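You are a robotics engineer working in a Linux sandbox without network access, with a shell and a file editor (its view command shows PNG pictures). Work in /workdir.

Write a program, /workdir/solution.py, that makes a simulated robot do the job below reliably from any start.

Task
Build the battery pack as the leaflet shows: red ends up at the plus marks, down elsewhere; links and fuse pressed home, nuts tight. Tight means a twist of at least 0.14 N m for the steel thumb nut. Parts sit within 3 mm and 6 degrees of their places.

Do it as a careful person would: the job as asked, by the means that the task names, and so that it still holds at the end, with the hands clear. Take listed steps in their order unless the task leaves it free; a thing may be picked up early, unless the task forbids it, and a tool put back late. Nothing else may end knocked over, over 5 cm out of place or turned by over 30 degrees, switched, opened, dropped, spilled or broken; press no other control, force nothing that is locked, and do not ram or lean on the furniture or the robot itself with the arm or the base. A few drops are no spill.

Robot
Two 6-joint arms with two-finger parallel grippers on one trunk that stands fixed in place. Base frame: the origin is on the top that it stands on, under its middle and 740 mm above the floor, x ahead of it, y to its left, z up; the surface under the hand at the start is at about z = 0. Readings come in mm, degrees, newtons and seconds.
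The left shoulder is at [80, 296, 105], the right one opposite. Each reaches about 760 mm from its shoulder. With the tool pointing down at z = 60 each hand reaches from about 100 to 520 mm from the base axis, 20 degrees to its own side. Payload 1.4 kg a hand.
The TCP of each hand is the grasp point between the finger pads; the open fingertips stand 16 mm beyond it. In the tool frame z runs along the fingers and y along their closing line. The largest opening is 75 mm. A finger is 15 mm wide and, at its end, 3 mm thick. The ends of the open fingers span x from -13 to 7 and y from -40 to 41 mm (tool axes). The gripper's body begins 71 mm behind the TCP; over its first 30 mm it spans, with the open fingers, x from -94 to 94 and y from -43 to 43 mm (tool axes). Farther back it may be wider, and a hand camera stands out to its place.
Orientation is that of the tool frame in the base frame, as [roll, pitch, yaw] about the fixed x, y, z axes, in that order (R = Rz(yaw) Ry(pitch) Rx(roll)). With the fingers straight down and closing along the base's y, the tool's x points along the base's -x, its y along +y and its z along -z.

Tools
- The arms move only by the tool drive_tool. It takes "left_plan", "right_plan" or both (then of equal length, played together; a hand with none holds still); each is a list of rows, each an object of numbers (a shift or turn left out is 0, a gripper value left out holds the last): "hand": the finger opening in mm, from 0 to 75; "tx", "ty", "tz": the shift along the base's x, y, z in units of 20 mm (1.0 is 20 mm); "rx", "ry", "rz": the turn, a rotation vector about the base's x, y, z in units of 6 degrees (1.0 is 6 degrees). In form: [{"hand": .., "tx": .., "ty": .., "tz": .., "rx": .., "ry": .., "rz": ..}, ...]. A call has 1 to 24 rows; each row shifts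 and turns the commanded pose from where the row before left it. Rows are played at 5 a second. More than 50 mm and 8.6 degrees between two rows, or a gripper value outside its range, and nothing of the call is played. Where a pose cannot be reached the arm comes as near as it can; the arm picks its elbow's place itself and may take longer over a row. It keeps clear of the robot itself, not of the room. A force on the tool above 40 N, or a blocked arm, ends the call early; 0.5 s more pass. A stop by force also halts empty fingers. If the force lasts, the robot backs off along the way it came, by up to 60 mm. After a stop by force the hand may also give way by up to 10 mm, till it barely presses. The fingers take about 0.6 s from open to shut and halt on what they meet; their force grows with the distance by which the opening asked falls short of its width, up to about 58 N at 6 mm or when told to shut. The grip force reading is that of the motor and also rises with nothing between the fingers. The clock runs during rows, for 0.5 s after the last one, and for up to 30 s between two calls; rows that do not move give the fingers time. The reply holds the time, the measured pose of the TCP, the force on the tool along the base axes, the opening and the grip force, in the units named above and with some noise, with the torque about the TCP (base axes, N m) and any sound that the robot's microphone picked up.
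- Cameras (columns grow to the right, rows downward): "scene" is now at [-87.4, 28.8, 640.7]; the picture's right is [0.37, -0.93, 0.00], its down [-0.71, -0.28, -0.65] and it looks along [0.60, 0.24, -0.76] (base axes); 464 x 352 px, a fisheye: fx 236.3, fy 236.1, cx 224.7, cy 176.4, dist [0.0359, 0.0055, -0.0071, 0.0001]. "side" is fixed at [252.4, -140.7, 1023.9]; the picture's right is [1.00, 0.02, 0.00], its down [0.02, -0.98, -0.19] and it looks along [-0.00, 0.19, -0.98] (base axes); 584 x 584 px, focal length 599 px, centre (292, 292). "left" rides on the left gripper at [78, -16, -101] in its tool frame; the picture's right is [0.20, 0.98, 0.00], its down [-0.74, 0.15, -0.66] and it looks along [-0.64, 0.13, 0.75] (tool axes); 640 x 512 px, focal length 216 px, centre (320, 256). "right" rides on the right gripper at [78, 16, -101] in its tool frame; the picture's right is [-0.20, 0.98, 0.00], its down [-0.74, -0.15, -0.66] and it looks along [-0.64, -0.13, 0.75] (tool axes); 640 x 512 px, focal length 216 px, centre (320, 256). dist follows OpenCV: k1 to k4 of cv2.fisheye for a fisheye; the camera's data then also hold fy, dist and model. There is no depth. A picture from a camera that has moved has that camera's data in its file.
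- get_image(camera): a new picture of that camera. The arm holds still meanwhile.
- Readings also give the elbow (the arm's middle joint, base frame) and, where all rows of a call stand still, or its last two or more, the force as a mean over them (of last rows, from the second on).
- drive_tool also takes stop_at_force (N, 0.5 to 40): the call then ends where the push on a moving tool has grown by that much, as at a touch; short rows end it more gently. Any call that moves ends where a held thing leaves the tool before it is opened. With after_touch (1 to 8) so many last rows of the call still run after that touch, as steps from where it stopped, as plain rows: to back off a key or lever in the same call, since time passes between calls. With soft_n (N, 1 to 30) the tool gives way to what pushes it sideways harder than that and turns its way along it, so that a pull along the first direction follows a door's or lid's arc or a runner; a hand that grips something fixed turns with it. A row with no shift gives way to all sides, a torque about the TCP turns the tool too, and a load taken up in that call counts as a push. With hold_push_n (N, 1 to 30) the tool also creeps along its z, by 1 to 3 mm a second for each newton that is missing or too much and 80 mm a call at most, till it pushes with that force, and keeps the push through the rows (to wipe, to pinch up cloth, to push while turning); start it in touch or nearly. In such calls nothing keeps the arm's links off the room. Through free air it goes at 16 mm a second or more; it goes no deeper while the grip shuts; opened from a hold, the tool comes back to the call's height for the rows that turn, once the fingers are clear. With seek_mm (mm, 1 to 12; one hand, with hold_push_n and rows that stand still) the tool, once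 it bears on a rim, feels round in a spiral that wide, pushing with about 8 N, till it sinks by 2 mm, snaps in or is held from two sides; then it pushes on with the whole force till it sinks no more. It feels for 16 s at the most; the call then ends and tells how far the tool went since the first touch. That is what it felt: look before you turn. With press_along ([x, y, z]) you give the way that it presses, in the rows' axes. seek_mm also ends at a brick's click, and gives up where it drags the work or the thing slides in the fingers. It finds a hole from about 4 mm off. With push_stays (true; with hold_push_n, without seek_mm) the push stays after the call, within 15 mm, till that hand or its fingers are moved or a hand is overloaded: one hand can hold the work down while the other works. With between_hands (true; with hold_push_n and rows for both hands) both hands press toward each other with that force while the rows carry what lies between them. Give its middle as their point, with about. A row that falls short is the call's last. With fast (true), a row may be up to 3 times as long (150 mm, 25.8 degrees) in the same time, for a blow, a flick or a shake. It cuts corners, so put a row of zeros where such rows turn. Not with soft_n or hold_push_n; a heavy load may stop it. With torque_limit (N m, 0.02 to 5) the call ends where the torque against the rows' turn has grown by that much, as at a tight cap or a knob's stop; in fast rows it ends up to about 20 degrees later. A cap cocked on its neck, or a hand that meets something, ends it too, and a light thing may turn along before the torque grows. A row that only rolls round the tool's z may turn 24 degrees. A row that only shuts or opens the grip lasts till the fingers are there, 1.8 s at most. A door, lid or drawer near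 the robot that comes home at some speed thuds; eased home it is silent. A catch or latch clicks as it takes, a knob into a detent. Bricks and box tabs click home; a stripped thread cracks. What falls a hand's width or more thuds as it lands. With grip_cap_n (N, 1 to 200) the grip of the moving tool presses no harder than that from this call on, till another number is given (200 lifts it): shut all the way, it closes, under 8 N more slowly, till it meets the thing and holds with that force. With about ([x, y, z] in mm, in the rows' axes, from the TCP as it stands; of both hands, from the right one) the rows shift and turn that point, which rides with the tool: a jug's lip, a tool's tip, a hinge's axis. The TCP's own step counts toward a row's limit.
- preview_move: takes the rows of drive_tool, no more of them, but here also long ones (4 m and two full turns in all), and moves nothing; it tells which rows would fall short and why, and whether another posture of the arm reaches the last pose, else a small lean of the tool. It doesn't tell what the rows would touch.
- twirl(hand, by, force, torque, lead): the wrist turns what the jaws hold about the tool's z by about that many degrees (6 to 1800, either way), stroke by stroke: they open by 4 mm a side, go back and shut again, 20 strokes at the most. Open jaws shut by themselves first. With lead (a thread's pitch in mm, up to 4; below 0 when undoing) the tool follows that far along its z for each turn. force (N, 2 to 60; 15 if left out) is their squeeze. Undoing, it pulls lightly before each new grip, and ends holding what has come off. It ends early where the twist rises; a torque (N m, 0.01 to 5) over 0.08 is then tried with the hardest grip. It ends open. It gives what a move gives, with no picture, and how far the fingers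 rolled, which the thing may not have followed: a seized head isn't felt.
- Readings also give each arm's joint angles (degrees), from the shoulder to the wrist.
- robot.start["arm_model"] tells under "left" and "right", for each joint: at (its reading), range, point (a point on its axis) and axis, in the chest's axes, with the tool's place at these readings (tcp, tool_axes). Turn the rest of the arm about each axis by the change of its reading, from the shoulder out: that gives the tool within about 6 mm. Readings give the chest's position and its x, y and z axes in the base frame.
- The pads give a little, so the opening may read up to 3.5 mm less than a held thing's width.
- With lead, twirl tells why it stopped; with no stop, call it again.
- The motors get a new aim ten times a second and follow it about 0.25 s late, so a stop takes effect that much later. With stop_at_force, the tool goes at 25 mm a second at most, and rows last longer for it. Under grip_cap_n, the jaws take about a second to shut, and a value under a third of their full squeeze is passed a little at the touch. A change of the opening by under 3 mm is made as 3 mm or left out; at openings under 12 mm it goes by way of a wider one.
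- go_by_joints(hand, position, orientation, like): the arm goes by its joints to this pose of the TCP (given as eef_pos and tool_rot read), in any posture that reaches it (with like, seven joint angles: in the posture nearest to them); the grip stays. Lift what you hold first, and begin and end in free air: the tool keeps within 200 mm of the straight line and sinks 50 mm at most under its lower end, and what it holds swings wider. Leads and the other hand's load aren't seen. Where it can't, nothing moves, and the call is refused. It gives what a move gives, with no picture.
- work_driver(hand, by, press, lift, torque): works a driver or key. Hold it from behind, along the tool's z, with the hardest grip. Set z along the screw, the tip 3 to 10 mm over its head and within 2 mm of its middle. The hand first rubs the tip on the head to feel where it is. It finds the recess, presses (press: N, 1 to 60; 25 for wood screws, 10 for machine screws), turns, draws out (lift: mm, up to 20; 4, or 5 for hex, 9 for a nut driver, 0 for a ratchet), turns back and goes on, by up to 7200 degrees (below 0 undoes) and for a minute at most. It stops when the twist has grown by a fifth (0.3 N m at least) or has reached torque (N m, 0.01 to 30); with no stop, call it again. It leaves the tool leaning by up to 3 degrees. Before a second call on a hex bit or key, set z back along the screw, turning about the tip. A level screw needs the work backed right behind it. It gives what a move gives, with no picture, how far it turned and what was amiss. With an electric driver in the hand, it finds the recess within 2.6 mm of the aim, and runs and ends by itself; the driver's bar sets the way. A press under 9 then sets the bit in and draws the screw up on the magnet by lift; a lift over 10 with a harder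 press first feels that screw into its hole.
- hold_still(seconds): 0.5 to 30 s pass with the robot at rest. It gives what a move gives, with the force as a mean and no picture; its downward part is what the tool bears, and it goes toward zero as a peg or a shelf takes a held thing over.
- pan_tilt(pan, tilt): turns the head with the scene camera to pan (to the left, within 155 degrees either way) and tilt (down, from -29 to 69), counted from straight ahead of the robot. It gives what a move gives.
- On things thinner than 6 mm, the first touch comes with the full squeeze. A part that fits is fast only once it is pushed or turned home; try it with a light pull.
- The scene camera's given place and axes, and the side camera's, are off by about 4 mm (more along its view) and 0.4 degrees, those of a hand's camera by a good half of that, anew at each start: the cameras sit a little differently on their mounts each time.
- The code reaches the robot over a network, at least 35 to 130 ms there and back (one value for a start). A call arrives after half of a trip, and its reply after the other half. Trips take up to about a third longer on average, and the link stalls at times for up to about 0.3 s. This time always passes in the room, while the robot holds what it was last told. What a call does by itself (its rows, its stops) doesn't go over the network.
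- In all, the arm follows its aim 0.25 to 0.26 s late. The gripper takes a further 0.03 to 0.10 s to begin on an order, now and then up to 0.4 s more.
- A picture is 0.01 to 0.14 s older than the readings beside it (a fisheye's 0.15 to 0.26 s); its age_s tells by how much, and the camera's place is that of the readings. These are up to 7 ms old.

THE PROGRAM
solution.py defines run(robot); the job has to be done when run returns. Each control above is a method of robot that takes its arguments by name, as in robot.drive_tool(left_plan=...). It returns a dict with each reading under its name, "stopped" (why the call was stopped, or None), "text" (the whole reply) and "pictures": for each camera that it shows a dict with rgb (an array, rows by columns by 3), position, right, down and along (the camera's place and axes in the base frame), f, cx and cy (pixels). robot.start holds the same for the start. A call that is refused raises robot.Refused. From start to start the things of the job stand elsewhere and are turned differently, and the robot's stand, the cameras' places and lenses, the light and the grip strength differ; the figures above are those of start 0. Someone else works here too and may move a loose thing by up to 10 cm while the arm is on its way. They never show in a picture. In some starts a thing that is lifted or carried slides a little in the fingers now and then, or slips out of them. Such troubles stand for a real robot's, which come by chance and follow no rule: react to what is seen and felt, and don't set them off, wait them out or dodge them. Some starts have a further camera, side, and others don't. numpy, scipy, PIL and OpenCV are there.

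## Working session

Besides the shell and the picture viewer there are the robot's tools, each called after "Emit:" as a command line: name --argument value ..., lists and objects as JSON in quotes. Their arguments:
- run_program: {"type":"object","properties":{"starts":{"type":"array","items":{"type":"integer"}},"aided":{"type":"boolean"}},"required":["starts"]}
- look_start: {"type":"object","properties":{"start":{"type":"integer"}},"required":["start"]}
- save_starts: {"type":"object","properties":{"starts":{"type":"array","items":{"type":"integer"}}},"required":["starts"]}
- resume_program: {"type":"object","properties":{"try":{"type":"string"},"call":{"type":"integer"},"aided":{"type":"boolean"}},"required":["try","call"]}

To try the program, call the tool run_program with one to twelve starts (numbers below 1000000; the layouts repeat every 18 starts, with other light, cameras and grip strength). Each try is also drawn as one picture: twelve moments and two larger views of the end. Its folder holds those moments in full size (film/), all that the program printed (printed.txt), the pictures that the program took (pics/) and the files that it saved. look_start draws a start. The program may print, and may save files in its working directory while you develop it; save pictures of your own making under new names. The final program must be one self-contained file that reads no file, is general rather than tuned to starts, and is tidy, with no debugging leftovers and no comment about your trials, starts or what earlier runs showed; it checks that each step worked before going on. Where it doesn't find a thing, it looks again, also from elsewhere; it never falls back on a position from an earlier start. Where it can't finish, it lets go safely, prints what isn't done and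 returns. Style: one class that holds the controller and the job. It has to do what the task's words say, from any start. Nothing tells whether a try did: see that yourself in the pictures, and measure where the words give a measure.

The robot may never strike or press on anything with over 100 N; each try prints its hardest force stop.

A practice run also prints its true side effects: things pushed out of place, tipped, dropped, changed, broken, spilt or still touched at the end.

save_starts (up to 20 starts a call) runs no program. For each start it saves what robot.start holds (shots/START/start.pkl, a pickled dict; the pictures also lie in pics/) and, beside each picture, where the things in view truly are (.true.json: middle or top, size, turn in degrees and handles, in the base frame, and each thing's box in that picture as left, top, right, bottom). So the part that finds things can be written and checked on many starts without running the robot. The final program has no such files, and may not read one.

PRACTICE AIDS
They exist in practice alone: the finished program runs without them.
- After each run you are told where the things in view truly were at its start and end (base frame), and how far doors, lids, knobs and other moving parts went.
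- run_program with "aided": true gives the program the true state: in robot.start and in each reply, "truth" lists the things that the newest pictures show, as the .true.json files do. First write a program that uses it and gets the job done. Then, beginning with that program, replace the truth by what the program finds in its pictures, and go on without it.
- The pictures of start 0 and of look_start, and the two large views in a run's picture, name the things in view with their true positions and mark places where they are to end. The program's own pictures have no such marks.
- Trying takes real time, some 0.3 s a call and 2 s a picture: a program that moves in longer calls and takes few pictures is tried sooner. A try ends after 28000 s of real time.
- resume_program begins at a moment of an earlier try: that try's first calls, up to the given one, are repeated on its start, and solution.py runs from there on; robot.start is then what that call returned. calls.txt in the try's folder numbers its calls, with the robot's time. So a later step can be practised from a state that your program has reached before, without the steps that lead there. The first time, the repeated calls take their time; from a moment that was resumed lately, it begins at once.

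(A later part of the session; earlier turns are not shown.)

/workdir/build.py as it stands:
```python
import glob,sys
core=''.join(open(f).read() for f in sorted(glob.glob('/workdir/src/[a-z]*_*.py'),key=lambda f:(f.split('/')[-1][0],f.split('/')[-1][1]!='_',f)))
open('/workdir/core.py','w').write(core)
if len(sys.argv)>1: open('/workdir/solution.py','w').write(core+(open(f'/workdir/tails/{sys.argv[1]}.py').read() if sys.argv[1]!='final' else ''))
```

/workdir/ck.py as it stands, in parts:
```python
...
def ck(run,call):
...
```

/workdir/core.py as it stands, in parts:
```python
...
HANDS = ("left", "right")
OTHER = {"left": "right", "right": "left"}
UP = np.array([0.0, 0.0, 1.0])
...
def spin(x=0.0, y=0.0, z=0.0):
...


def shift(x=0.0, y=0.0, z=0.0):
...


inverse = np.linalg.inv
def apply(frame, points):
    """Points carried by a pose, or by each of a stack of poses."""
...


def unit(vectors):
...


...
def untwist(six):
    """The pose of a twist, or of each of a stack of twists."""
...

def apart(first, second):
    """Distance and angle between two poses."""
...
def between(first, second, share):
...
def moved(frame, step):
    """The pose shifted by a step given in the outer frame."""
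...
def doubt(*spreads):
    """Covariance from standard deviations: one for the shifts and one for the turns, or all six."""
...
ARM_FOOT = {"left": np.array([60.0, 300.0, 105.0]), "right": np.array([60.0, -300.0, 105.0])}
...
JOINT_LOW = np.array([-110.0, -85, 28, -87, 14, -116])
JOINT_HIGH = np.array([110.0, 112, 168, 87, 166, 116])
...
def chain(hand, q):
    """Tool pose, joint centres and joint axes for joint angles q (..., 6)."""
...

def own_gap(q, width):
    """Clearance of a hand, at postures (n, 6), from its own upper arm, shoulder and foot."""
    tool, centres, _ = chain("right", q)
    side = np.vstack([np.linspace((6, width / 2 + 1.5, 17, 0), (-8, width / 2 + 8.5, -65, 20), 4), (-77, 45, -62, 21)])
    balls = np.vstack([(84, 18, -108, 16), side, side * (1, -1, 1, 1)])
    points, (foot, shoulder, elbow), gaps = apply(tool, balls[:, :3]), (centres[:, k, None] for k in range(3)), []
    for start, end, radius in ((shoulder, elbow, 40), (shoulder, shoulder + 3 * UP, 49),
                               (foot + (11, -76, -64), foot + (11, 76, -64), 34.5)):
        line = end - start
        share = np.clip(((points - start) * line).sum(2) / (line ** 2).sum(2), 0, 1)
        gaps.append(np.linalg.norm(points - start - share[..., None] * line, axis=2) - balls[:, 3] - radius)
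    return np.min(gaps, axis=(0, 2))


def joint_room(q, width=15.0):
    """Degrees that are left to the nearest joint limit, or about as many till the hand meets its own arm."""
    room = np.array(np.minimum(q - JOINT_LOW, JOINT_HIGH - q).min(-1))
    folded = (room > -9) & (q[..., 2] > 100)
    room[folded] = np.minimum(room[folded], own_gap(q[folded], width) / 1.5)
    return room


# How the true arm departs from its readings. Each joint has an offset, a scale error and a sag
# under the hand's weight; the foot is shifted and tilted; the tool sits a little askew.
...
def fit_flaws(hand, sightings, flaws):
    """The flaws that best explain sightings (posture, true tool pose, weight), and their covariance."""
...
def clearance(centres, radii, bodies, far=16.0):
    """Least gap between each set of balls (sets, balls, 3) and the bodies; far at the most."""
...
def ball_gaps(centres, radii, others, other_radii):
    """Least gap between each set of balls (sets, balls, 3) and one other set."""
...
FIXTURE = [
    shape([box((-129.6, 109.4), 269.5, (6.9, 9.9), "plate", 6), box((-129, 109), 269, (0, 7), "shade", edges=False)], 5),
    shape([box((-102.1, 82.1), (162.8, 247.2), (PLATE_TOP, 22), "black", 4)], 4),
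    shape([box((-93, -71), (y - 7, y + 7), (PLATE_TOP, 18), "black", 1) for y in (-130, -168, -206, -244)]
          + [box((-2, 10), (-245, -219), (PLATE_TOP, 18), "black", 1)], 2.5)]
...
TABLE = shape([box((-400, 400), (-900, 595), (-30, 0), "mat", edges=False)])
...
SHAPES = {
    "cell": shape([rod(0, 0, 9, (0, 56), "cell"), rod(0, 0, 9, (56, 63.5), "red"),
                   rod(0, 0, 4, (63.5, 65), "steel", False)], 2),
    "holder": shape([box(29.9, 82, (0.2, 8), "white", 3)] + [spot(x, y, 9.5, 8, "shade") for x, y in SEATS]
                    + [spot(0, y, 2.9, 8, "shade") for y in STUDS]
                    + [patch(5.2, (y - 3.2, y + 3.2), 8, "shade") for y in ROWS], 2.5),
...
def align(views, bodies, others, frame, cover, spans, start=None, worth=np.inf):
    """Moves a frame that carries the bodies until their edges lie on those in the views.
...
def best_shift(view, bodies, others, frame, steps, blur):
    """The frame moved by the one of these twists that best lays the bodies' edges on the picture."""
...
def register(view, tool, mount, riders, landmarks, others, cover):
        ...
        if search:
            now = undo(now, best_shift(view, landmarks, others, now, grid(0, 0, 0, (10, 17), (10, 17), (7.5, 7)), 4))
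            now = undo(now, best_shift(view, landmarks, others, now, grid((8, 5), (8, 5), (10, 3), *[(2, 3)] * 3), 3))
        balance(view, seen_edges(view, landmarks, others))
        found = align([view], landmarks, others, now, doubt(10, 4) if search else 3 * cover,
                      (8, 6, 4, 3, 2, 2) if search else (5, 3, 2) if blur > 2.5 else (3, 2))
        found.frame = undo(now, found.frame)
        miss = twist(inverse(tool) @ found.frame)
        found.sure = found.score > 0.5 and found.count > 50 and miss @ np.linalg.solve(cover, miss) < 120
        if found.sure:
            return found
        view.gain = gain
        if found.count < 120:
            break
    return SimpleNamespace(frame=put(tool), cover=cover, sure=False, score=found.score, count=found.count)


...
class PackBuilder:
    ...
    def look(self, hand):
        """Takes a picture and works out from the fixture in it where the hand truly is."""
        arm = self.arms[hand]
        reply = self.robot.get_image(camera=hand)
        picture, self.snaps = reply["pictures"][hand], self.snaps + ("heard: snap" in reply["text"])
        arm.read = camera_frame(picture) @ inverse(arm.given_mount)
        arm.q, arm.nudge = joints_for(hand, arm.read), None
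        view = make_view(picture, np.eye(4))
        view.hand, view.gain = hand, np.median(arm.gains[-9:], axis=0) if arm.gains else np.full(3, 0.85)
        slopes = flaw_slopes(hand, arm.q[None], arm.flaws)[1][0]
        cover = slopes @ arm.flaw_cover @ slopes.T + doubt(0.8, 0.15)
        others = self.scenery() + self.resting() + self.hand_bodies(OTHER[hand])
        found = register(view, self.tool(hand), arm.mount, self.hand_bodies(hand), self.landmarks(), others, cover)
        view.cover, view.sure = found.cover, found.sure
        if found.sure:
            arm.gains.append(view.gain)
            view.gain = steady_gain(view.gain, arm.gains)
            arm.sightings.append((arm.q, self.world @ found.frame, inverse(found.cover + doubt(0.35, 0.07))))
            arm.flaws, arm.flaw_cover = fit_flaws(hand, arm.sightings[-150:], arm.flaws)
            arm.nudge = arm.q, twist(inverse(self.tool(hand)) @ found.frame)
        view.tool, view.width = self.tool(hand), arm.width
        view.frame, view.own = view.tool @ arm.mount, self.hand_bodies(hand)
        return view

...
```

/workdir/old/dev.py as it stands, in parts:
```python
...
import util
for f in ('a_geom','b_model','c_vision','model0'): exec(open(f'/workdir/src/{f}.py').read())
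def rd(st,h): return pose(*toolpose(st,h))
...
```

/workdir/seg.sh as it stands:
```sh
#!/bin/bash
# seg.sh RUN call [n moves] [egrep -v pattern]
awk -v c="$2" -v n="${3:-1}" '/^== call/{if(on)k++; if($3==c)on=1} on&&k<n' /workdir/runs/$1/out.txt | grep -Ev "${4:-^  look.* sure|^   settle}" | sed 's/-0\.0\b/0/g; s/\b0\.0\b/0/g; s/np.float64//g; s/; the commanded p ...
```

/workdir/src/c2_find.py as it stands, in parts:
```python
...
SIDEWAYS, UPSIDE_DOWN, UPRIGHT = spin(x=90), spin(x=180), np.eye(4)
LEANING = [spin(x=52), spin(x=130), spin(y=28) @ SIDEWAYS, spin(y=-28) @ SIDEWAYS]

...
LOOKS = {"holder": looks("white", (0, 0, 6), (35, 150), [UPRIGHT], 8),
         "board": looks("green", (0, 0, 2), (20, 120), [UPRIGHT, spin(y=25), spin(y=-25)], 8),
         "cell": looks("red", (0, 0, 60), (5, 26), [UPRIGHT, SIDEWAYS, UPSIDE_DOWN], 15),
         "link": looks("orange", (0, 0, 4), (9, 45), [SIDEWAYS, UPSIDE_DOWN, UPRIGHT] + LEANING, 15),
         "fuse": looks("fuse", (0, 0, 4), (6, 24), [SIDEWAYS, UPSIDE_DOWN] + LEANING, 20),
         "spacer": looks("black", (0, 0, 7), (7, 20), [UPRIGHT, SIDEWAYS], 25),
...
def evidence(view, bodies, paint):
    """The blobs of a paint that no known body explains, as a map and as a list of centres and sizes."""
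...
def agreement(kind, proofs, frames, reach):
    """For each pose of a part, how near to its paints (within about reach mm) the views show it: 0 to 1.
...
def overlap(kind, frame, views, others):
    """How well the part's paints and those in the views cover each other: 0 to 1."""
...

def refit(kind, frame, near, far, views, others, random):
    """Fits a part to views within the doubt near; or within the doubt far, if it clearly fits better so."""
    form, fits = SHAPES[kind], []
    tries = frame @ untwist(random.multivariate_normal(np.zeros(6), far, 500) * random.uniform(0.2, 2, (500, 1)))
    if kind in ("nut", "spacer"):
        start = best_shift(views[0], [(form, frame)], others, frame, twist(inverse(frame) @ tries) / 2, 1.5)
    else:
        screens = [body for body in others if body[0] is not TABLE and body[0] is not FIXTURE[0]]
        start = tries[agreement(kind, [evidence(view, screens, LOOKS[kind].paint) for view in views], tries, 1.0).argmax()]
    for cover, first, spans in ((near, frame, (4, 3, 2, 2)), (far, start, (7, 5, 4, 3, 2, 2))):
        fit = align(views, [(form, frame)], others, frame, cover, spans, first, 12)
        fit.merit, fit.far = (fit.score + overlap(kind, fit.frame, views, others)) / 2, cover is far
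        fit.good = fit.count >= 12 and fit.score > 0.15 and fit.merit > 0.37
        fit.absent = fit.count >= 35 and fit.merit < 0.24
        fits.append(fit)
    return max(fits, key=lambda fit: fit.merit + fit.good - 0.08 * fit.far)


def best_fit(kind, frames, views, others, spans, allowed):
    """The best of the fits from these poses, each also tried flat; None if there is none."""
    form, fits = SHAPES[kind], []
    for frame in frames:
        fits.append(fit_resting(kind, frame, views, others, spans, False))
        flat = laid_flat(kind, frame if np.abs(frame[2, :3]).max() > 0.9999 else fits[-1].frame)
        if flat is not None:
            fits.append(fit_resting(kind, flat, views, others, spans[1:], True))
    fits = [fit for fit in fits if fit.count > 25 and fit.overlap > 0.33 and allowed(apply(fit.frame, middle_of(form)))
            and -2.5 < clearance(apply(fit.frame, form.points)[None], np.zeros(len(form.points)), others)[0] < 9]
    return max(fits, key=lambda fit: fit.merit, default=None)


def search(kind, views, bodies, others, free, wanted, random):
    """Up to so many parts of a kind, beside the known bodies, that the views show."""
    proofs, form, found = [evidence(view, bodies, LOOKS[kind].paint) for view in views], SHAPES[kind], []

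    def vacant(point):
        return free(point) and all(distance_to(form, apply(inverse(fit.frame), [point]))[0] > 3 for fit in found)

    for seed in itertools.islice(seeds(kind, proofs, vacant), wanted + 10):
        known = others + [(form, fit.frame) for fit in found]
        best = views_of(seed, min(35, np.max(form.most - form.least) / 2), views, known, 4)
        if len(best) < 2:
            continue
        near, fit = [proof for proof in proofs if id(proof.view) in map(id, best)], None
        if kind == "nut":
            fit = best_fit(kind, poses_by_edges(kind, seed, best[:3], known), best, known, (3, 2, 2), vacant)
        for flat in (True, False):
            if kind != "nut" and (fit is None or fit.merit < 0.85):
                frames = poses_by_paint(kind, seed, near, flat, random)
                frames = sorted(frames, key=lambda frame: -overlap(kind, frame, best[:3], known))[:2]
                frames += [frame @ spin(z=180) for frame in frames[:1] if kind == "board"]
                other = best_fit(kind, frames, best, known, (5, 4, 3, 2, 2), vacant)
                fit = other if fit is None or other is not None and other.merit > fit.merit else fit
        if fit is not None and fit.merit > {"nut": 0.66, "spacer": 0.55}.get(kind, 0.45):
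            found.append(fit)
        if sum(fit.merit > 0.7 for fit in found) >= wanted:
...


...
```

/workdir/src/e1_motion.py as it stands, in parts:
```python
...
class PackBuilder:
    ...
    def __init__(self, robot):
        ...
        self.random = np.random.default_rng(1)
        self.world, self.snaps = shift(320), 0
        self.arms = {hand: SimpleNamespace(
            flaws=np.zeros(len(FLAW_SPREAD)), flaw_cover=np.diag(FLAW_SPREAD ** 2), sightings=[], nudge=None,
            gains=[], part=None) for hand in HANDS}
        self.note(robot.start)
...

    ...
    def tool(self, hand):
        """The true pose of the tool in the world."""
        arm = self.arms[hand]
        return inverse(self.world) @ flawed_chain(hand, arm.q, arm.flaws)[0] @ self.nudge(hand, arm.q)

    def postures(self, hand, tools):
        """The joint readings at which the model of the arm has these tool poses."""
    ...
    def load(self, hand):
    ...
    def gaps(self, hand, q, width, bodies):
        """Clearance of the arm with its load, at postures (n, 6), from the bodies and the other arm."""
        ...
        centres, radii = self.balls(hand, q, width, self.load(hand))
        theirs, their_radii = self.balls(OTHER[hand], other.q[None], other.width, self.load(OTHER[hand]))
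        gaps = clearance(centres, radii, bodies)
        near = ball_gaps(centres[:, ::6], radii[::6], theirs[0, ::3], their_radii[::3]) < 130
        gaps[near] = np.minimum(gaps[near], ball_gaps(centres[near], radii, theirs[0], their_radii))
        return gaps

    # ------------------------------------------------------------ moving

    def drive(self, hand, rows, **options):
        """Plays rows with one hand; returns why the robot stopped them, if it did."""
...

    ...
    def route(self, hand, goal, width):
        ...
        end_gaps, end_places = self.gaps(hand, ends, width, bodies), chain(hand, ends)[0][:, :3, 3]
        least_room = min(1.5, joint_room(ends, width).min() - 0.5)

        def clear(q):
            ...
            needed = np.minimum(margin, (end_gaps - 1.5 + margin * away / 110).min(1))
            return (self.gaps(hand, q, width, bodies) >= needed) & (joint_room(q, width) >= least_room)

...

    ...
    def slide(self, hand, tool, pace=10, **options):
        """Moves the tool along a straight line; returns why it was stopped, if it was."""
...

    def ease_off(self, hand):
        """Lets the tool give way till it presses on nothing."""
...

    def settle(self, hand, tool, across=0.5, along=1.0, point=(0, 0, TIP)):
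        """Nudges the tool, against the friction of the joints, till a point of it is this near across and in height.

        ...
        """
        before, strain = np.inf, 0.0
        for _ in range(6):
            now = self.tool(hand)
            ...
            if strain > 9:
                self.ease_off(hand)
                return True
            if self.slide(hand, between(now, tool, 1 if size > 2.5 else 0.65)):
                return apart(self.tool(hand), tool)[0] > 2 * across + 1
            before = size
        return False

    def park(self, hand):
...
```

```bash
cd /workdir && cat > /tmp/a.py <<'E'
import sys; sys.path.insert(0,'/workdir')
from ck import *
import glob,re,os
cases=[('025_start56',c,'left') for c in (699,702,706,708)]+[('025_start66',634,'right')]
print(sorted(int(f[:-4]) for f in os.listdir('runs/025_start58/ck') if 300<int(f[:-4])<330))
cases+=[('025_start58',313,'left')]
for run,c,hand in cases:
    try: b=ck(run,c)
    except Exception as e: print(e); continue
    arm=b.arms[hand]; w=arm.width
    side = np.vstack([np.linspace((6, w / 2 + 1.5, 17, 0), (-8, w / 2 + 8.5, -65, 20), 4), (-77, 45, -62, 21)])
    balls = np.vstack([(84, 18, -108, 16), side, side * (1, -1, 1, 1)])
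    P=apply(arm.read,balls[:,:3])
    for h in HANDS:
        s,e=ARM_FOOT[h]+(11,-76,-64),ARM_FOOT[h]+(11,76,-64); l=e-s; sh=np.clip((P-s)@l/(l@l),0,1); d=np.linalg.norm(P-s-sh[:,None]*l,axis=1)-balls[:,3]-34.5
        if d.min()<80: print(run[-2:],c,hand,'foot',h,'%.1f'%d.min(),balls[d.argmin()],P[d.argmin()].round(),'tcp',arm.read[:3,3].round(),arm.q.round())
E
python /tmp/a.py; ./seg.sh 025_start66 632 1 | head -8
```

```text
[311, 313]
56 699 left foot right 5.9 [  6.  -29.8  17.    0. ] [  68. -189.   61.] tcp [  68. -155.   68.] [ 74.  29.  93.  45.  61. 100.]
56 702 left foot right 2.2 [ 6.  29.8 17.   0. ] [  87. -196.   58.] tcp [  77. -166.   72.] [ 78.  28.  87.  42.  50. -61.]
56 706 left foot right 15.7 [  6.  -29.8  17.    0. ] [  46. -184.   59.] tcp [  67. -157.   64.] [79. 37. 74. 58. 73. 56.]
56 708 left foot right 14.9 [  6.  -29.8  17.    0. ] [  47. -185.   59.] tcp [  67. -157.   65.] [79. 37. 73. 59. 73. 58.]
66 634 right foot right 22.5 [ 6. 25. 17.  0.] [ 100. -175.   37.] tcp [ 128. -177.   51.] [ 60. -10. 132.  65.  86. -11.]
58 313 left foot left 74.8 [  84.   18. -108.   16.] [123. 276. 155.] tcp [183. 185.  70.] [ 35. -24. 135.  57.  81.  -3.]
== call 632 t=834 link 2 cpu 110
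plan 0.9s ('right', 'hand_over', 'tilt', -49, '[-90.1 -80.3 115.0]', 'cost 4.5', 'w13')
[633 drive_tool] right hand out of reach, approached as far as the arm can: row 11 (row 11: the arm would meet the robot's body; short by 2.0 mm and 4
[634 drive_tool] right hand out of reach, approached as far as the arm can: row 1 (row 1: the arm would meet the robot's body; short by 1.0 mm and 3.0
Trying anew: the right hand did not get through: out of reach.
```

```bash
cd /workdir && cat > /tmp/a.py <<'E'
import sys; sys.path.insert(0,'/workdir')
from ck import *
for run,c,hand in [('025_start66',634,'right'),('025_start58',313,'left')]:
    b=ck(run,c); arm=b.arms[hand]; w=arm.width
    tool, centres, _ = chain("right", arm.q[None])
    side = np.vstack([np.linspace((6, w / 2 + 1.5, 17, 0), (-8, w / 2 + 8.5, -65, 20), 4), (-77, 45, -62, 21)])
    balls = np.vstack([(84, 18, -108, 16), side, side * (1, -1, 1, 1)])
    points, (foot, shoulder, elbow), gaps = apply(tool, balls[:, :3]), (centres[:, k, None] for k in range(3)), []
    for start, end, radius in ((shoulder, elbow, 40), (shoulder, shoulder + 3 * UP, 49),(foot + (11, -76, -64), foot + (11, 76, -64), 34.5)):
        line = end - start
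        share = np.clip(((points - start) * line).sum(2) / (line ** 2).sum(2), 0, 1)
        print(run,(np.linalg.norm(points - start - share[..., None] * line, axis=2) - balls[:, 3] - radius).round(), share[0,0].round(2))
E
python /tmp/a.py; grep -h "out of reach" runs/02[35]_*/out.txt | grep -o "(row [0-9]*: [^;]*" | sed 's/(row [0-9]*: //' | sort | uniq -c; cat lk.py | head -30; cat dry.py | head -60
```

```text
025_start66 [[  4.  91.  80.  75.  75. 143.  99.  89.  85.  86. 153.]] 0.21
025_start66 [[ 14.  82.  71.  66.  66. 134.  90.  80.  76.  77. 144.]] 1.0
025_start66 [[ 80.  22.  27.  39.  56. 106.  49.  52.  62.  75. 125.]] 0.89
025_start58 [[  8. 116. 102.  92.  87. 160. 116. 101.  91.  86. 157.]] 0.13
025_start58 [[  5. 107.  93.  83.  78. 150. 107.  92.  82.  77. 148.]] 1.0
025_start58 [[ 72.  79.  78.  83.  92. 151.  85.  86.  91. 101. 167.]] 0.84
     53 joint 4 at its end (1 is at the shoulder)
      3 the arm would meet the other arm
     32 the arm would meet the robot's body
"""python lk.py run_dir pic pic ... : crops of looks with model overlay -> v/tmp.png"""
from dev import *
import sys
def looks(d):
    out={}
    f=open(glob.glob(f'/workdir/runs/{d}')[0]+'/looks.pkl','rb')
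    while True:
        try: v=pickle.load(f)
        except EOFError: return out
        out[v.pic]=v
def get(d,k,cache={}):
    if d not in cache: cache[d]=looks(d)
    v=cache[d][k]; D=glob.glob(f'/workdir/runs/{d}')[0]
    v.image=np.array(Image.open([f for f in sorted(glob.glob(f'{D}/pics/*.png'),key=lambda f:int(os.path.basename(f).split('_')[0])) if '/000_' not in f][k-1]).convert('RGB')).astype(np.float32)
    v.own=[(gripper_shape(round(v.width)),v.tool)]; v.bodies=[(SHAPES[a],f) for a,f in v.parts]
    v.load=[(SHAPES[v.held[0]],v.tool@v.held[1])] if v.held else []
    v.marks=[(f,np.eye(4)) for f in [base_shape(PLUS_LAYOUT)]+FIXTURE]; v.table=[(TABLE,np.eye(4))]+[(f,np.eye(4)) for f in FITTINGS]
    return v
def draw(v,crop=None,k=2):
    im=up(show(v,.8),k); e=seen_edges(v,v.marks+v.bodies+v.load,v.table)
    for p in pixels(v,e.points): cv2.circle(im,(int((p[0]+.5)*k),int((p[1]+.5)*k)),1,(0,255,0),-1)
    if crop:
        c=pixels(v,apply(v.tool,(0,0,18))); x,y=(int(np.clip(a-crop,0,m-2*crop)*k) for a,m in zip(c,(640,512))); im=im[y:y+2*crop*k,x:x+2*crop*k]
    im=np.ascontiguousarray(im); cv2.putText(im,str(v.pic),(3,14),0,.5,(255,255,0),1); return im
if __name__=='__main__':
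    crop=int(os.environ.get('C',100)); k=int(os.environ.get('Z',2))
    ims=[draw(get(sys.argv[1],int(a)),crop,k) for a in sys.argv[2:]]
    save('tmp',mosaic(ims,min(len(ims),int(os.environ.get('COLS',3)))))
"""dry run without physics/pictures: checks control flow, plans and routes. python dry.py n.."""
from dev import *
import core,sys
class Dry:
    def __init__(s,b): s.b=b; s.T={h:b.arms[h].read.copy() for h in HANDS}; s.w={h:75. for h in HANDS}; s.t=0; s.grip=0; s.frame=None; s.calls=0
    def reply(s,text='',stopped=None):
        r=dict(text=text,stopped=stopped,time=s.t); s.calls+=1
        for h in HANDS: r.update({h+'_eef_pos':s.T[h][:3,3].tolist(),h+'_tool_rot':Rotation.from_matrix(s.T[h][:3,:3]).as_euler('xyz',degrees=True).tolist(),h+'_width':s.w[h],h+'_ft_force':[0,0,0],h+'_torque':[0,0,0],h+'_finger_force':0})
        return r
    def drive_tool(s,left_plan=None,right_plan=None,**k):
        text=''
        for h,plan in zip(HANDS,(left_plan,right_plan)):
            if not plan: continue
            assert 1<=len(plan)<=24
            for r in plan:
                d=np.array([r.get(a,0) for a in('tx','ty','tz','rx','ry','rz')])*np.repeat([20,6],3); assert np.linalg.norm(d[:3])<=50 and np.linalg.norm(d[3:])<=8.6
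                s.T[h]=pose(s.T[h][:3,3]+d[:3],turn(d[3:])@s.T[h][:3,:3]); s.t+=.2
                if 'hand' in r: assert 0<=r['hand']<=75; s.w[h]=r['hand'] or s.grip-1
            if 'hold_push_n' in k and 'seek_mm' not in k and s.b.arms[h].part:
                s.T[h][:3,3]+=np.array(k['press_along'])*s.b.load_miss(h,s.frame)[2]; text='heard: snap'*(s.b.arms[h].part.kind in LATCHED)
        s.turn=getattr(s,'turn',0)+('torque_limit' in k)*len(left_plan or right_plan)*7.5; s.t+=.6; stop='the torque grew' if 'torque_limit' in k and s.turn>2600 else None
        if stop and k['torque_limit']>.2: s.turn=0
        return s.reply(text,stop)
    def twirl(s,**k): return s.reply('','tight')
def look(self,hand):
    t=self.tool(hand); self.robot.t+=.3; return SimpleNamespace(hand=hand,tool=t,own=self.hand_bodies(hand),frame=t@self.arms[hand].mount,sure=True)
PackBuilder.look=look
core.refit=lambda kind,frame,*a: SimpleNamespace(frame=frame,count=50,merit=.9,score=.9,cover=doubt(.1,.1),good=True,far=False,absent=False)
_ci=PackBuilder.close_in; _fi=PackBuilder.fit_in
def close_in(self,hand,part,grip,*a): self.robot.grip=grip.width; return _ci(self,hand,part,grip,*a)
def fit_in(self,m): self.robot.frame=m.goal.frame; return _fi(self,m)
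PackBuilder.close_in=close_in; PackBuilder.fit_in=fit_in
class Skip(Exception): pass
def find_again(self,part): raise Skip()
PackBuilder.find_again=find_again
if __name__=='__main__':
  for n in map(int,sys.argv[1:]):
    b=loaded(n); b.views=b.fingers=None; b.parts,b.leaflet=pickle.load(open(f'v/parts{n}.pkl','rb')); b.robot=Dry(b); t=time.time()
    for p in b.parts: p.regrips=0; p.form=SHAPES[p.kind]
    for h in HANDS: b.arms[h].nudge=None; b.robot.T[h]=chain(h,PARKED)[0]
    b.note(b.robot.reply()); stages=b.leaflet_steps()
    for st in stages:
        b.stages=[st]
        if os.environ.get('K') and st.kind not in os.environ['K']:
            for g,p in zip(st.goals,[p for p in b.parts if p.kind==st.kind and p.place is None]): p.frame=g.frame; p.place=g; g.part=p
            continue
        try: b.assemble()
        except Skip:
            for g in st.goals:
                if g.part is None:
                    p=next(p for p in b.parts if p.kind==st.kind and p.place is None); p.frame=g.frame; p.place=g; g.part=p; p.hand=None
            for h in HANDS: b.arms[h].part=None
    print(n,'sim %.0f calls %d cpu %.0f'%(b.robot.t,b.robot.calls,time.time()-t))
```

```bash
cd /workdir && W=170 ./seg.sh 025_start66 1277 1 "^   settle" | tail -22; W=170 ./seg.sh 025_start66 658 1 "^   settle" | tail -12
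```

```text
look 365 r sure 0.87/320 [-0.3 0 -0.5 -0.1 0 -0.1] tcp [-0.3 -41.5 132.4]
load e0.79/32 o0.30 slip [0 0 0 0 0 0] w3.8 at [-0.3 -39.0 111.6] z [-0.2 0.2] yaw 89.9 
drive 1318 {'hold_push_n': 21} None 2.5s went [0.1 1.3 -3.1] F [-2.0 -2.2 19.8] w3.8 g60
drive 1319 {'soft_n': 1} None 1.3s went [0 0.1 0] F [-2.1 -1.7 21.5] w3.8 g61
look 366 r sure 0.88/326 [-0.5 0 -1.7 0.1 -0.1 0] tcp [-0.2 -40.4 131.1]
load e0.79/33 o0.42 slip [0 0 0 0 0 0] w3.8 at [0.1 -37.5 110.4] z [-0.8 -0.7] yaw 89.6 
drive 1321 {'hold_push_n': 21} None 2.5s went [0.4 0 -0.3] F [-1.7 -3.0 22.0] w3.8 g60
drive 1322 {'soft_n': 1} None 1.2s went [0 0 -0.1] F [-2.1 -1.9 21.3] w3.8 g60
look 367 r sure 0.86/328 [-0.2 0.4 -0.2 -0.1 0 -0.1] tcp [-0.2 -40.3 131.0]
load e0.74/33 o0.45 slip [0 0 0 0 0 0] w3.8 at [0.1 -37.4 110.3] z [-0.9 -0.8] yaw 89.6 
drive 1324 {'hold_push_n': 30} None 2.6s went [-0.9 1.0 -8.3] F [-1.6 -2.9 31.2] w4.2 g60
drive 1325 {'soft_n': 1} None 1.2s went [0 0 -0.1] F [-2.7 -2.5 30.9] w4.2 g60
look 368 r UNSURE 0.88/310 [0.4 1.4 1.8 -0.2 0.3 -0.1] tcp [-2.5 -38.9 120.7]
load e0.64/15 o0.05 BAD slip [0 0 0 0 0 0] w4.2 at [-2.2 -35.9 100.1] z [-0.8 -1.0] yaw 89.6 
drive 1327 {'hold_push_n': 30} None 3.1s went [0.4 0.3 -0.2] F [-1.8 -3.4 31.7] w4.2 g60
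drive 1328 {'soft_n': 1} None 1.2s went [0 0 0] F [-2.8 -3.6 31.2] w4.2 g60
look 369 r UNSURE 0.89/317 [0 0.4 -0.1 -0.1 0.1 0] tcp [-2.5 -38.6 120.6]
load e0.63/15 o0.44 slip [0 0 0 0 0 0] w4.2 at [-2.2 -35.6 100.0] z [-0.8 -1.1] yaw 89.6 
drive 1330 {} 11.4 1.9s went [1.2 -0.9 -8.3] F [-3.1 -2.0 8.8] w11.2 g0
look 370 r sure 0.88/314 [0.7 -0.4 -0.2 -0.1 0.1 0.1] tcp [-0.5 -41.1 138.7]
standing True fuse e0.30/67 o0.34 BAD [0.1 0 0.1] 0.0deg 
The battery pack is built.
look 202 l sure 0.92/338 [-0.3 0.5 0.2 -0.1 -0.1 -0.1] tcp [-2.3 -13.6 111.2]
load e0.79/41 o0.85 slip [0 0 0 0 0 0] w11.8 at [0.3 -13.4 91.4] z [0 -0.1] yaw 0.1 ERR [1.3 0.6 -0.7]
look 203 l sure 0.91/337 [-0.3 0.5 -0.8 -0.1 -0.2 0] tcp [-2.8 -13.2 108.5]
load e0.80/41 o0.89 slip [0 0 0 0 0 0] w11.8 at [-0.1 -13.1 88.6] z [-0.3 0.1] yaw 0 ERR [0.9 -0.1 -1.5]
[686 drive_tool] heard: snap
drive 686 {'hold_push_n': 21} None 2.5s went [1.1 -0.1 -9.6] F [-1.1 2.1 21.0] w11.8 g60
drive 687 {'soft_n': 1} None 1.3s went [0 0 0] F [-0.8 1.8 20.3] w11.8 g60
look 204 l sure 0.53/336 [1.9 0.3 -3.7 0.2 -0.2 -0.2] tcp [-4.9 -13.1 101.7]
load e0.81/34 o0.91 slip [0 0 0 0 0 0] w11.8 at [-1.8 -13.2 81.9] z [-1.4 1.1] yaw 0.1 ERR [-2.8 -0.2 -1.2]
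drive 689 {} 18.8 1.3s went [0.6 0.3 -3.1] F [-1.2 -1.0 17.0] w18.9 g1
look 205 l sure 0.91/338 [-2.4 0.7 3.3 -0.3 0.1 0] tcp [-2.1 -13.9 117.8]
standing True link e0.72/81 o0.93 [0 0.2 0.4] 0.2deg ERR [-1.0 0 -1.1]
```

```bash
cd /workdir && python sm.py 025_start54 | grep -E "^link" | cut -c1-900; python sm.py 025_start60 | grep -E "^cell" | cut -c1-400; cat errs.py
```

```text
link4: 640 Rp20 | 657 Rx47 | 677 L>10 *thud !Trying anew: link is not in left hand. {0s} {2s li[-7 -92 31]0.63t} | 707 Rp-30 | 726 Rv0? | 742 Rp0 | 760 Rx-31 | 778 L>10??
link3: 806 Rp10 | 823 Rx55 | 839 L>20 *snap
link2: 873 Rp-10 | 885 Rx38 | 907 L>0 *snap
link1: 934 Rp-30 | 956 Rx48 | 977 L>10 *snap
cell4: 51 Rp20 | 73 R>20
cell3: 94 Lp20 | 114 L>20
cell2: 131 Lp20 | 150 L>20???????? !Trying anew: cell does not sit in its place. {4s ce[18 1 36]0.71t} | 223 Lp20 | 239 Lx-52 | 264 R>-10
cell1: 292 Lp20 | 310 L>20
cell4: 350 Lp0 | 365 Lx36 | 385 R>10
cell3: 422 Lp0 | 439 Lx62 | 463 R>20
cell2: 494 Lp-10 | 515 Lx75 | 541 R>35
cell1: 567 Rp30?? | 585 Rx-45 | 607 L>35
"""load estimates with big ERR or BAD: python errs.py 025"""
import sys,re,glob
for f in sorted(glob.glob(f'/workdir/runs/{sys.argv[1]}_start*/out.txt')):
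    out={};pic=None
    for l in open(f):
        if l.startswith('== call'): cur=l.split()[4]+l.split()[2]
        if l.startswith('  look'): pic=l.split()[1]
        if l.startswith('   load'):
            m=re.search(r'ERR \[(.*?)\]',l); e=sum(float(x)**2 for x in m[1].split())**.5 if m else 0
            if e>3 or 'BAD' in l: out.setdefault(cur,[]).append('%s:%.0f%s'%(pic,e,'B'*('BAD' in l)))
    print(f.split('/')[-2][-2:],'; '.join(k+' '+','.join(v[:3])+'+'*(len(v)>3) for k,v in out.items()))
```

```bash
cd /workdir && W=130 ./seg.sh 025_start54 726 4 "^  look|^   settle|drive" | cut -c1-125; python errs.py 025 | cut -c1-260
```

```text
== call 726 t=1039 link 4 cpu 119
plan 0.6s ('right', 'put_down', 'tilt', 0, '[-162.7 -148.0 19.3]', 'cost 7.8', 'w10')
load e0.50/77 o0.76 FAR slip [-3.1 0 1.2 0 1.6 0] w9.6 at [-178.4 -148.4 42.1] z [18.9 -54.1] yaw 19.3 ERR [-2.1 7.7 -1.9]
load e0.48/76 o0.76 slip [-0.3 0 0.2 0 -0.2 0] w9.6 at [-178.2 -148.5 41.6] z [18.8 -54.1] yaw 19.2 ERR [-1.9 7.7 -1.4]
load e0.51/77 o0.74 slip [0 0 0 0 0 0] w9.6 at [-180.1 -148.4 12.4] z [20.2 -53.6] yaw 20.6 ERR [-1.8 7.8 -1.6]
sight link OK e0.53/104 o0.74 moved [-0.4 0.2 0] 0.7deg ERR [-1.4 8.2 -0.8]
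== call 742 t=1088 link 4 cpu 131
plan 0.2s ('right', 'pick', 'tilt', 0, '[-178.9 -153.6 17.2]', 'cost 4.7', 'w48')
sight link OK e0.49/95 o0.71 FAR moved [-1.9 -0.5 0] 0.0deg ERR [-3.3 7.7 -0.8]
sight link OK e0.49/95 o0.70 moved [-0.1 0 0] 0.0deg ERR [-3.4 7.6 -0.8]
sight link OK e0.47/91 o0.72 moved [0.3 0.1 0] 0.0deg ERR [-3.1 7.8 -0.8]
load e0.42/70 o0.70 slip [-0.3 0 -0.2 0 -0.1 0] w46.8 at [-182.6 -149.8 6.5] z [20.2 -53.6] yaw -159.3 ERR [-2.3 7.3 -0.5]
load e0.46/70 o0.69 slip [-0.1 0 -0.1 0 0 0] w46.8 at [-182.1 -148.9 36.5] z [20.2 -53.6] yaw -159.3 ERR [-2.8 7.2 0.5]
== call 760 t=1107 link 4 cpu 132
plan 0.4s ('right', 'hand_over', 'tilt', -31, '[-75.7 -148.9 122.7]', 'cost 3.9', 'w13')
load e0.50/70 o0.75 slip [0 0 0 0 0 0] w46.8 at [-72.8 -147.6 112.5] z [-42.8 30.4] yaw 47.0 ERR [5.5 -4.2 -3.2]
sight link OK e0.71/68 o0.67 moved [0 -0.1 0.2] 0.1deg ERR [5.5 -4.3 -3.0]
sight link OK e0.75/57 o0.69 moved [0 0 -0.1] 0.0deg ERR [5.5 -4.2 -3.0]
sight link OK e0.73/57 o0.62 moved [0 0 0] 0.0deg ERR [5.5 -4.2 -3.1]
load e0.73/41 o0.62 slip [0.2 0 0.1 0 0 0] w12.0 at [-72.7 -147.6 112.8] z [-42.9 30.3] yaw 47.0 ERR [5.6 -4.1 -2.9]
== call 778 t=1135 link 4 cpu 134
plan 0.1s ('left', 'fit_in', 'tilt', 10, '[-1.8 -14.0 100.7]', 'cost -0.9', False)
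load e0.79/37 o0.73 slip [0 0 0 0 0 0] w12.0 at [0.6 -16.9 110.6] z [0.3 0.7] yaw 0.5 ERR [-0.4 0.1 -7.5]
load e0.75/41 o0.73 slip [0 0.1 0 0 0 0] w12.0 at [0.3 -13.3 91.4] z [-0.1 -0.1] yaw 0.2 ERR [0.3 0.6 -7.7]
load e0.73/40 o0.72 slip [0 0 0 0 0 0] w12.0 at [-0.1 -14.1 93.0] z [-0.1 0] yaw 0.1 ERR [-0.1 -0.1 -7.1]
load e0.79/38 o0.74 slip [0 0 0 0 0 0] w12.0 at [-1.5 -13.3 83.1] z [0.4 -0.2] yaw -0.2 ERR [-0.4 0.7 -8.0]
load e0.75/37 o0.72 slip [0 0 0 0 0 0] w12.0 at [-1.3 -13.6 82.2] z [-0.8 0.9] yaw -0.3 ERR [-0.3 0.4 -7.9]
load e0.50/25 o0.61 slip [0 0 0 0 0 0] w12.0 at [-3.0 -12.8 73.2] z [-0.4 0.7] yaw -0.4 ERR [-2.0 1.2 -16.9]
load e0.45/26 o0.61 slip [0 0 0 0 0 0] w12.0 at [-2.9 -12.7 72.7] z [-0.5 0.8] yaw -0.5 ERR [-2.0 1.3 -17.4]
standing True link e0.66/79 o0.74 [0 0.1 0.1] 0.0deg ERR [3.0 0 -8.1]
54 link707 221:8,222:8; link726 223:8,225:8,226:8; link742 231:8,232:8; link760 233:8,237:8; link778 238:8,239:8,240:7+; spacer1022 312:1B,313:0B; spacer1054 318:3B; spacer1068 328:0B
56 cell235 76:1B; cell340 107:1B; cell360 117:1B; cell398 124:1B; cell422 136:0B,137:1B; spacer800 245:1B,246:1B; spacer911 279:1B; fuse1337 365:0B
57 link738 225:2B; link815 250:3,252:7,253:7; spacer969 292:1B,293:1B,294:1B+; spacer1000 300:1B; spacer1011 307:0B,308:0B; board1035 313:2B; board1049 315:1B
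58 cell386 126:1B; cell420 133:0B; cell446 141:2B,142:1B; spacer827 266:1B
59 cell217 75:1B; holder519 167:1B; spacer794 256:2B; spacer810 264:1B,265:1B; nut878 285:0B; fuse1284 360:0B
60 cell131 48:20B; cell150 49:20B,50:21B,51:21B+; cell567 163:0B; cell585 164:1B; cell607 170:1B,171:2B,172:1B+; spacer996 285:1B,286:1B; fuse1472 376:0B; fuse1494 378:0B
61 cell391 125:1B; spacer799 253:1B
62 cell371 134:1B; cell389 143:3; cell474 156:1B,157:1B,158:1B+; cell563 182:6,183:6; spacer1037 335:2B
63 cell301 102:1B; cell366 116:1B,117:1B,118:1B; cell423 131:0B,132:1B,133:0B+; spacer807 241:3B,242:3B
64 cell369 112:0B; cell433 130:1B; spacer780 241:1B,242:1B,243:1B; spacer817 255:1B
65 cell331 102:1B; cell437 126:1B,127:1B,128:0B+
66 cell448 139:0B,140:1B; link658 204:3; spacer766 232:1B; spacer783 240:1B; nut1063 307:0B; fuse1217 338:0B; fuse1277 368:0B
```

```bash
cd /workdir && cp -r src old/src025 && cat > /tmp/x.py <<'E'
import sys; sys.path.insert(0,'/workdir'); from ed import *
# --- self collision
cut('a_geom','def own_gap','# How the true arm','''def own_gap(q, width):
    """Clearance of a hand, at postures (n, 6), from its own upper arm and shoulder and from both arms' feet."""
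    tool, centres, _ = chain("right", q)
    side = np.vstack([np.linspace((6, width / 2 + 1.5, 17, 0), (-8, width / 2 + 8.5, -65, 20), 4), (-77, 45, -62, 21)])
    balls = np.vstack([(84, 18, -108, 18), side, side * (1, -1, 1, 1)])
    points, (foot, shoulder, elbow), gaps = apply(tool, balls[:, :3]), (centres[:, k, None] for k in range(3)), []
    feet = [(foot + (11, y - 76, -64), foot + (11, y + 76, -64), radius) for y, radius in ((0, 34.5), (600, 45))]
    for start, end, radius in [(shoulder, elbow, 40), (shoulder, shoulder + 3 * UP, 49)] + feet:
        line = end - start
        share = np.clip(((points - start) * line).sum(2) / (line ** 2).sum(2), 0, 1)
        gaps.append(np.linalg.norm(points - start - share[..., None] * line, axis=2) - balls[:, 3] - radius)
    return np.min(gaps, axis=(0, 2))


def joint_room(q, width=15.0):
    """Degrees that are left to the nearest joint limit, or about as many till the hand meets the robot."""
    room = np.array(np.minimum(q - JOINT_LOW, JOINT_HIGH - q).min(-1))
    near = (room > -9) & ((q[..., 2] > 100) | (q[..., 0] > 60))
    room[near] = np.minimum(room[near], own_gap(q[near], width) / 1.5)
    return room


''')
sub('e1_','''        least_room = min(1.5, joint_room(ends, width).min() - 0.5)
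''','''        end_rooms = joint_room(ends, width)
''')
sub('e1_','''            return (self.gaps(hand, q, width, bodies) >= needed) & (joint_room(q, width) >= least_room)''',
'''            needed_room = np.minimum(margin / 2 - 1, (end_rooms - 0.5 + margin * away / 200).min(1))
            return (self.gaps(hand, q, width, bodies) >= needed) & (joint_room(q, width) >= needed_room)''')
# --- watcher
sub('e1_','gains=[], part=None)','gains=[], part=None, ahead=[])')
sub('e1_','self.world, self.snaps = shift(320), 0','self.world, self.snaps, self.watcher = shift(320), 0, None')
cut('e1_','        theirs, their_radii = self.balls(OTHER[hand], other.q[None], other.width, self.load','    # ------------------------------------------------------------ moving','''        gaps = clearance(centres, radii, bodies)
        for posture in [other.q] + other.ahead:
            (theirs,), their_radii = self.balls(OTHER[hand], posture[None], other.width, self.load(OTHER[hand]))
            near = ball_gaps(centres[:, ::6], radii[::6], theirs[::3], their_radii[::3]) < 130
            gaps[near] = np.minimum(gaps[near], ball_gaps(centres[near], radii, theirs, their_radii))
        return gaps

''')
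sub('e1_','''        arm = self.arms[hand]
        if width is None and np.abs(goal''','''        arm, watcher, self.watcher = self.arms[hand], self.watcher, None
        if watcher == OTHER[hand]:
            self.park(watcher)
        if width is None and np.abs(goal''')
cut('e1_','    def ease_off','    def settle','''    def press(self, hand, force, rows=8, **options):
        """Pushes straight down with this force, and eases off."""
        tool = self.tool(hand)
        ends = chain(hand, self.postures(hand, np.array([tool, moved(tool, -5 * UP)])))[0][:, :3, 3]
        way = unit(ends[1] - ends[0]).tolist()
        self.drive(hand, [{}] * rows, hold_push_n=force, press_along=way, **options)
        if force > 6:
            self.drive(hand, [{}] * 4, hold_push_n=3, press_along=way)

''')
sub('e1_','before, strain = np.inf, 0.0\n','before, strain, asked = np.inf, 0.0, self.tool(hand)[:3, 3]\n')
sub('e1_','''                self.ease_off(hand)
                return True
            if self.slide(hand, between(now, tool, 1 if size > 2.5 else 0.65)):
                return apart(self.tool(hand), tool)[0] > 2 * across + 1
            before = size
''','''                self.slide(hand, moved(now, now[:3, 3] - asked))
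                return True
            aim = between(now, tool, 1 if size > 2.5 else 0.65)
            if self.slide(hand, aim):
                return apart(self.tool(hand), tool)[0] > 2 * across + 1
            before, asked = size, asked + aim[:3, 3] - now[:3, 3]
''')
# --- registration under load
sub('c_vision','''        found.sure = found.score > 0.5 and found.count > 50 and miss @ np.linalg.solve(cover, miss) < 120
''','''        found.usual = miss @ np.linalg.solve(cover, miss) < 120
        found.sure = found.score > 0.75 and found.count > 150 or found.score > 0.5 and found.count > 50 and found.usual
''')
sub('e2_','''            arm.sightings.append((arm.q, self.world @ found.frame, inverse(found.cover + doubt(0.35, 0.07))))
            arm.flaws, arm.flaw_cover = fit_flaws(hand, arm.sightings[-150:], arm.flaws)
''','''            if found.usual:
                arm.sightings.append((arm.q, self.world @ found.frame, inverse(found.cover + doubt(0.35, 0.07))))
                arm.flaws, arm.flaw_cover = fit_flaws(hand, arm.sightings[-150:], arm.flaws)
''')
# --- refit
cut('c2_','def refit','def best_fit','''def likely_pose(kind, frame, cover, views, others, random):
    """The pose, within about this doubt, at which the views best show a part."""
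    def scatter(count):
        return random.multivariate_normal(np.zeros(6), cover, count) * random.uniform(0.2, 2, (count, 1))

    if kind in ("nut", "spacer"):
        return best_shift(views[0], [(SHAPES[kind], frame)], others, frame, scatter(500) / 2, 1.5)
    screens = [body for body in others if body[0] is not TABLE and body[0] is not FIXTURE[0]]
    proofs = [evidence(view, screens, LOOKS[kind].paint) for view in views]
    for steps in (scatter(500), scatter(150) / 5):
        tries = frame @ untwist(steps)
        frame = tries[agreement(kind, proofs, tries, 1.0).argmax()]
    return frame


def refit(kind, frame, doubts, views, others, random):
    """Fits a part to views within the first doubt.

    If it clearly fits better within one of the later, wider doubts, or as one of its twins, that fit is taken.
    """
    def fit_from(middle, cover, start, handicap):
        spans = (4, 3, 2, 2) if start is None else (7, 5, 4, 3, 2, 2)
        fit = align(views, [(SHAPES[kind], middle)], others, middle, cover, spans, start, 12)
        fit.merit, fit.far = (fit.score + overlap(kind, fit.frame, views, others)) / 2, handicap > 0
        fit.good = fit.count >= 12 + 18 * (handicap > 0.08) and fit.score > 0.15 and fit.merit > max(0.37, 3.5 * handicap)
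        fit.absent, fit.rank = fit.count >= 35 and fit.merit < 0.24, fit.merit + fit.good - handicap
        return fit

    fits = [fit_from(frame, doubts[0], None, 0)]
    for cover, handicap, enough in zip(doubts[1:], (0.08, 0.16), (0.9, 0.55)):
        if max(fit.merit for fit in fits) < enough:
            fits.append(fit_from(frame, cover, likely_pose(kind, frame, cover, views, others, random), handicap))
    best = max(fits[:2] + [fit for fit in fits[2:] if fit.good], key=lambda fit: fit.rank)
    twins = [fit_from(best.frame @ twin, doubt(0.7, 2), None, 0.12) for twin in TWINS.get(kind, []) if best.merit < 0.8]
    return max([best] + [fit for fit in twins if fit.good and fit.merit > best.merit + 0.12], key=lambda fit: fit.merit)


''')
sub('c2_','''LEANING = [spin(x=52)''','''# Poses in which a part fills nearly the same room.
TWINS = {"link": [shift(z=5) @ spin(x=angle) @ shift(z=-5) for angle in (90, 180, 270)],
         "fuse": [shift(z=11.1) @ UPSIDE_DOWN], "board": [spin(z=180)]}
LEANING = [spin(x=52)''')
sub('c2_','''                frames += [frame @ spin(z=180) for frame in frames[:1] if kind == "board"]
                other = best_fit(kind, frames, best, known, (5, 4, 3, 2, 2), vacant)
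                fit = other if fit is None or other is not None and other.merit > fit.merit else fit
''','''                frames += [frame @ twin for frame in frames[:1] for twin in TWINS.get(kind, [])]
                other = best_fit(kind, frames, best, known, (5, 4, 3, 2, 2), vacant)
                fit = other if fit is None or other is not None and other.merit > fit.merit else fit
''')
s=open('/workdir/src/c2_find.py').read()
a=s.index('# Poses in which a part fills'); b=s.index('LEANING = '); c=s.index('\n',b)+1
open('/workdir/src/c2_find.py','w').write(s[:a]+s[b:c]+s[a:b]+s[c:])
E
python /tmp/x.py && python build.py && cat dev.py | head -40
```

```text
from util import *
from core import *
import time
np.set_printoptions(suppress=True,precision=1,linewidth=200)
class Fake:
    def __init__(s,n): s.start=load(n)
def builder(n):
    b=PackBuilder(Fake(n)); b.world=shift(*origin(n)); return b
def survey(n):
    d=pickle.load(open(sorted(glob.glob(f'/workdir/runs/*_start{n}/survey.pkl'))[-1],'rb'))
    for v in d['views']+d['fingers']: v.image=v.image.astype(np.float32)
    return d
def show(v,g=.7): return (255*(v.image/v.gain/255).clip(0,1)**g).astype(np.uint8)
def patchview(v,c,size,k,up_=UP):
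    c=np.array(c,float); z=unit(c-v.frame[:3,3]); y=-unit(up_-z*(up_@z)); x=np.cross(y,z); s=np.arange(-size,size,1/k)
    Gd=c+s[None,:,None]*x+s[:,None,None]*y; return (255*(sample(v.image,pixels(v,Gd))/v.gain/255).clip(0,1)**.75).astype(np.uint8)
def over(v,bodies,c,size=30,k=5,others=()):
    c=np.array(c,float); im=patchview(v,c,size,k); z=unit(c-v.frame[:3,3]); y=-unit(UP-z*z[2]); x=np.cross(y,z)
    if not bodies: return im
    e=seen_edges(v,bodies,others); eye=v.frame[:3,3]; d=e.points-eye; p=eye+d*(((c-eye)@z)/(d@z))[:,None]-c
    for a,b in zip(p@x,p@y): cv2.circle(im,(int((a+size)*k),int((b+size)*k)),1,(0,255,0),-1)
    return im
def nearest(views,c,n=3):
    c=np.array(c,float); out=[]
    for v in views:
        d=c-v.frame[:3,3]
        if in_picture(v,pixels(v,c),20) and trace(v.own,v.frame[:3,3],unit(d)[None])[2][0]<0: out.append((d@v.frame[:3,2],len(out),v))
    return [v for *_,v in sorted(out)[:n]]
SURVEYED=[0,1,2,3,4,5,6,7,8,14,17]
def marks(v,bodies,c,size=30,k=5,others=(),span=2):
    c=np.array(c,float); im=patchview(v,c,size,k); z=unit(c-v.frame[:3,3]); y=-unit(UP-z*z[2]); x=np.cross(y,z)
    if not bodies: return im
    e=seen_edges(v,bodies,others)
    if not len(e.points): return im
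    off,w=measure_edges(v,e,pixels(v,e.points),span); good=np.clip(4*w,0,1)*np.exp(-.5*(off/.8)**2)
    eye=v.frame[:3,3]; d=e.points-eye; p=eye+d*(((c-eye)@z)/(d@z))[:,None]-c
    for a,b,g,w_,cl in zip(p@x,p@y,good,w,e.clean): cv2.circle(im,(int((a+size)*k),int((b+size)*k)),2 if cl else 1,(0,255,0) if g>.6 else (255,255,0) if w_>.15 else (255,0,255),-1)
    return im
def loaded(n):
    d=survey(n); b=builder(n); b.world=d['world']
```

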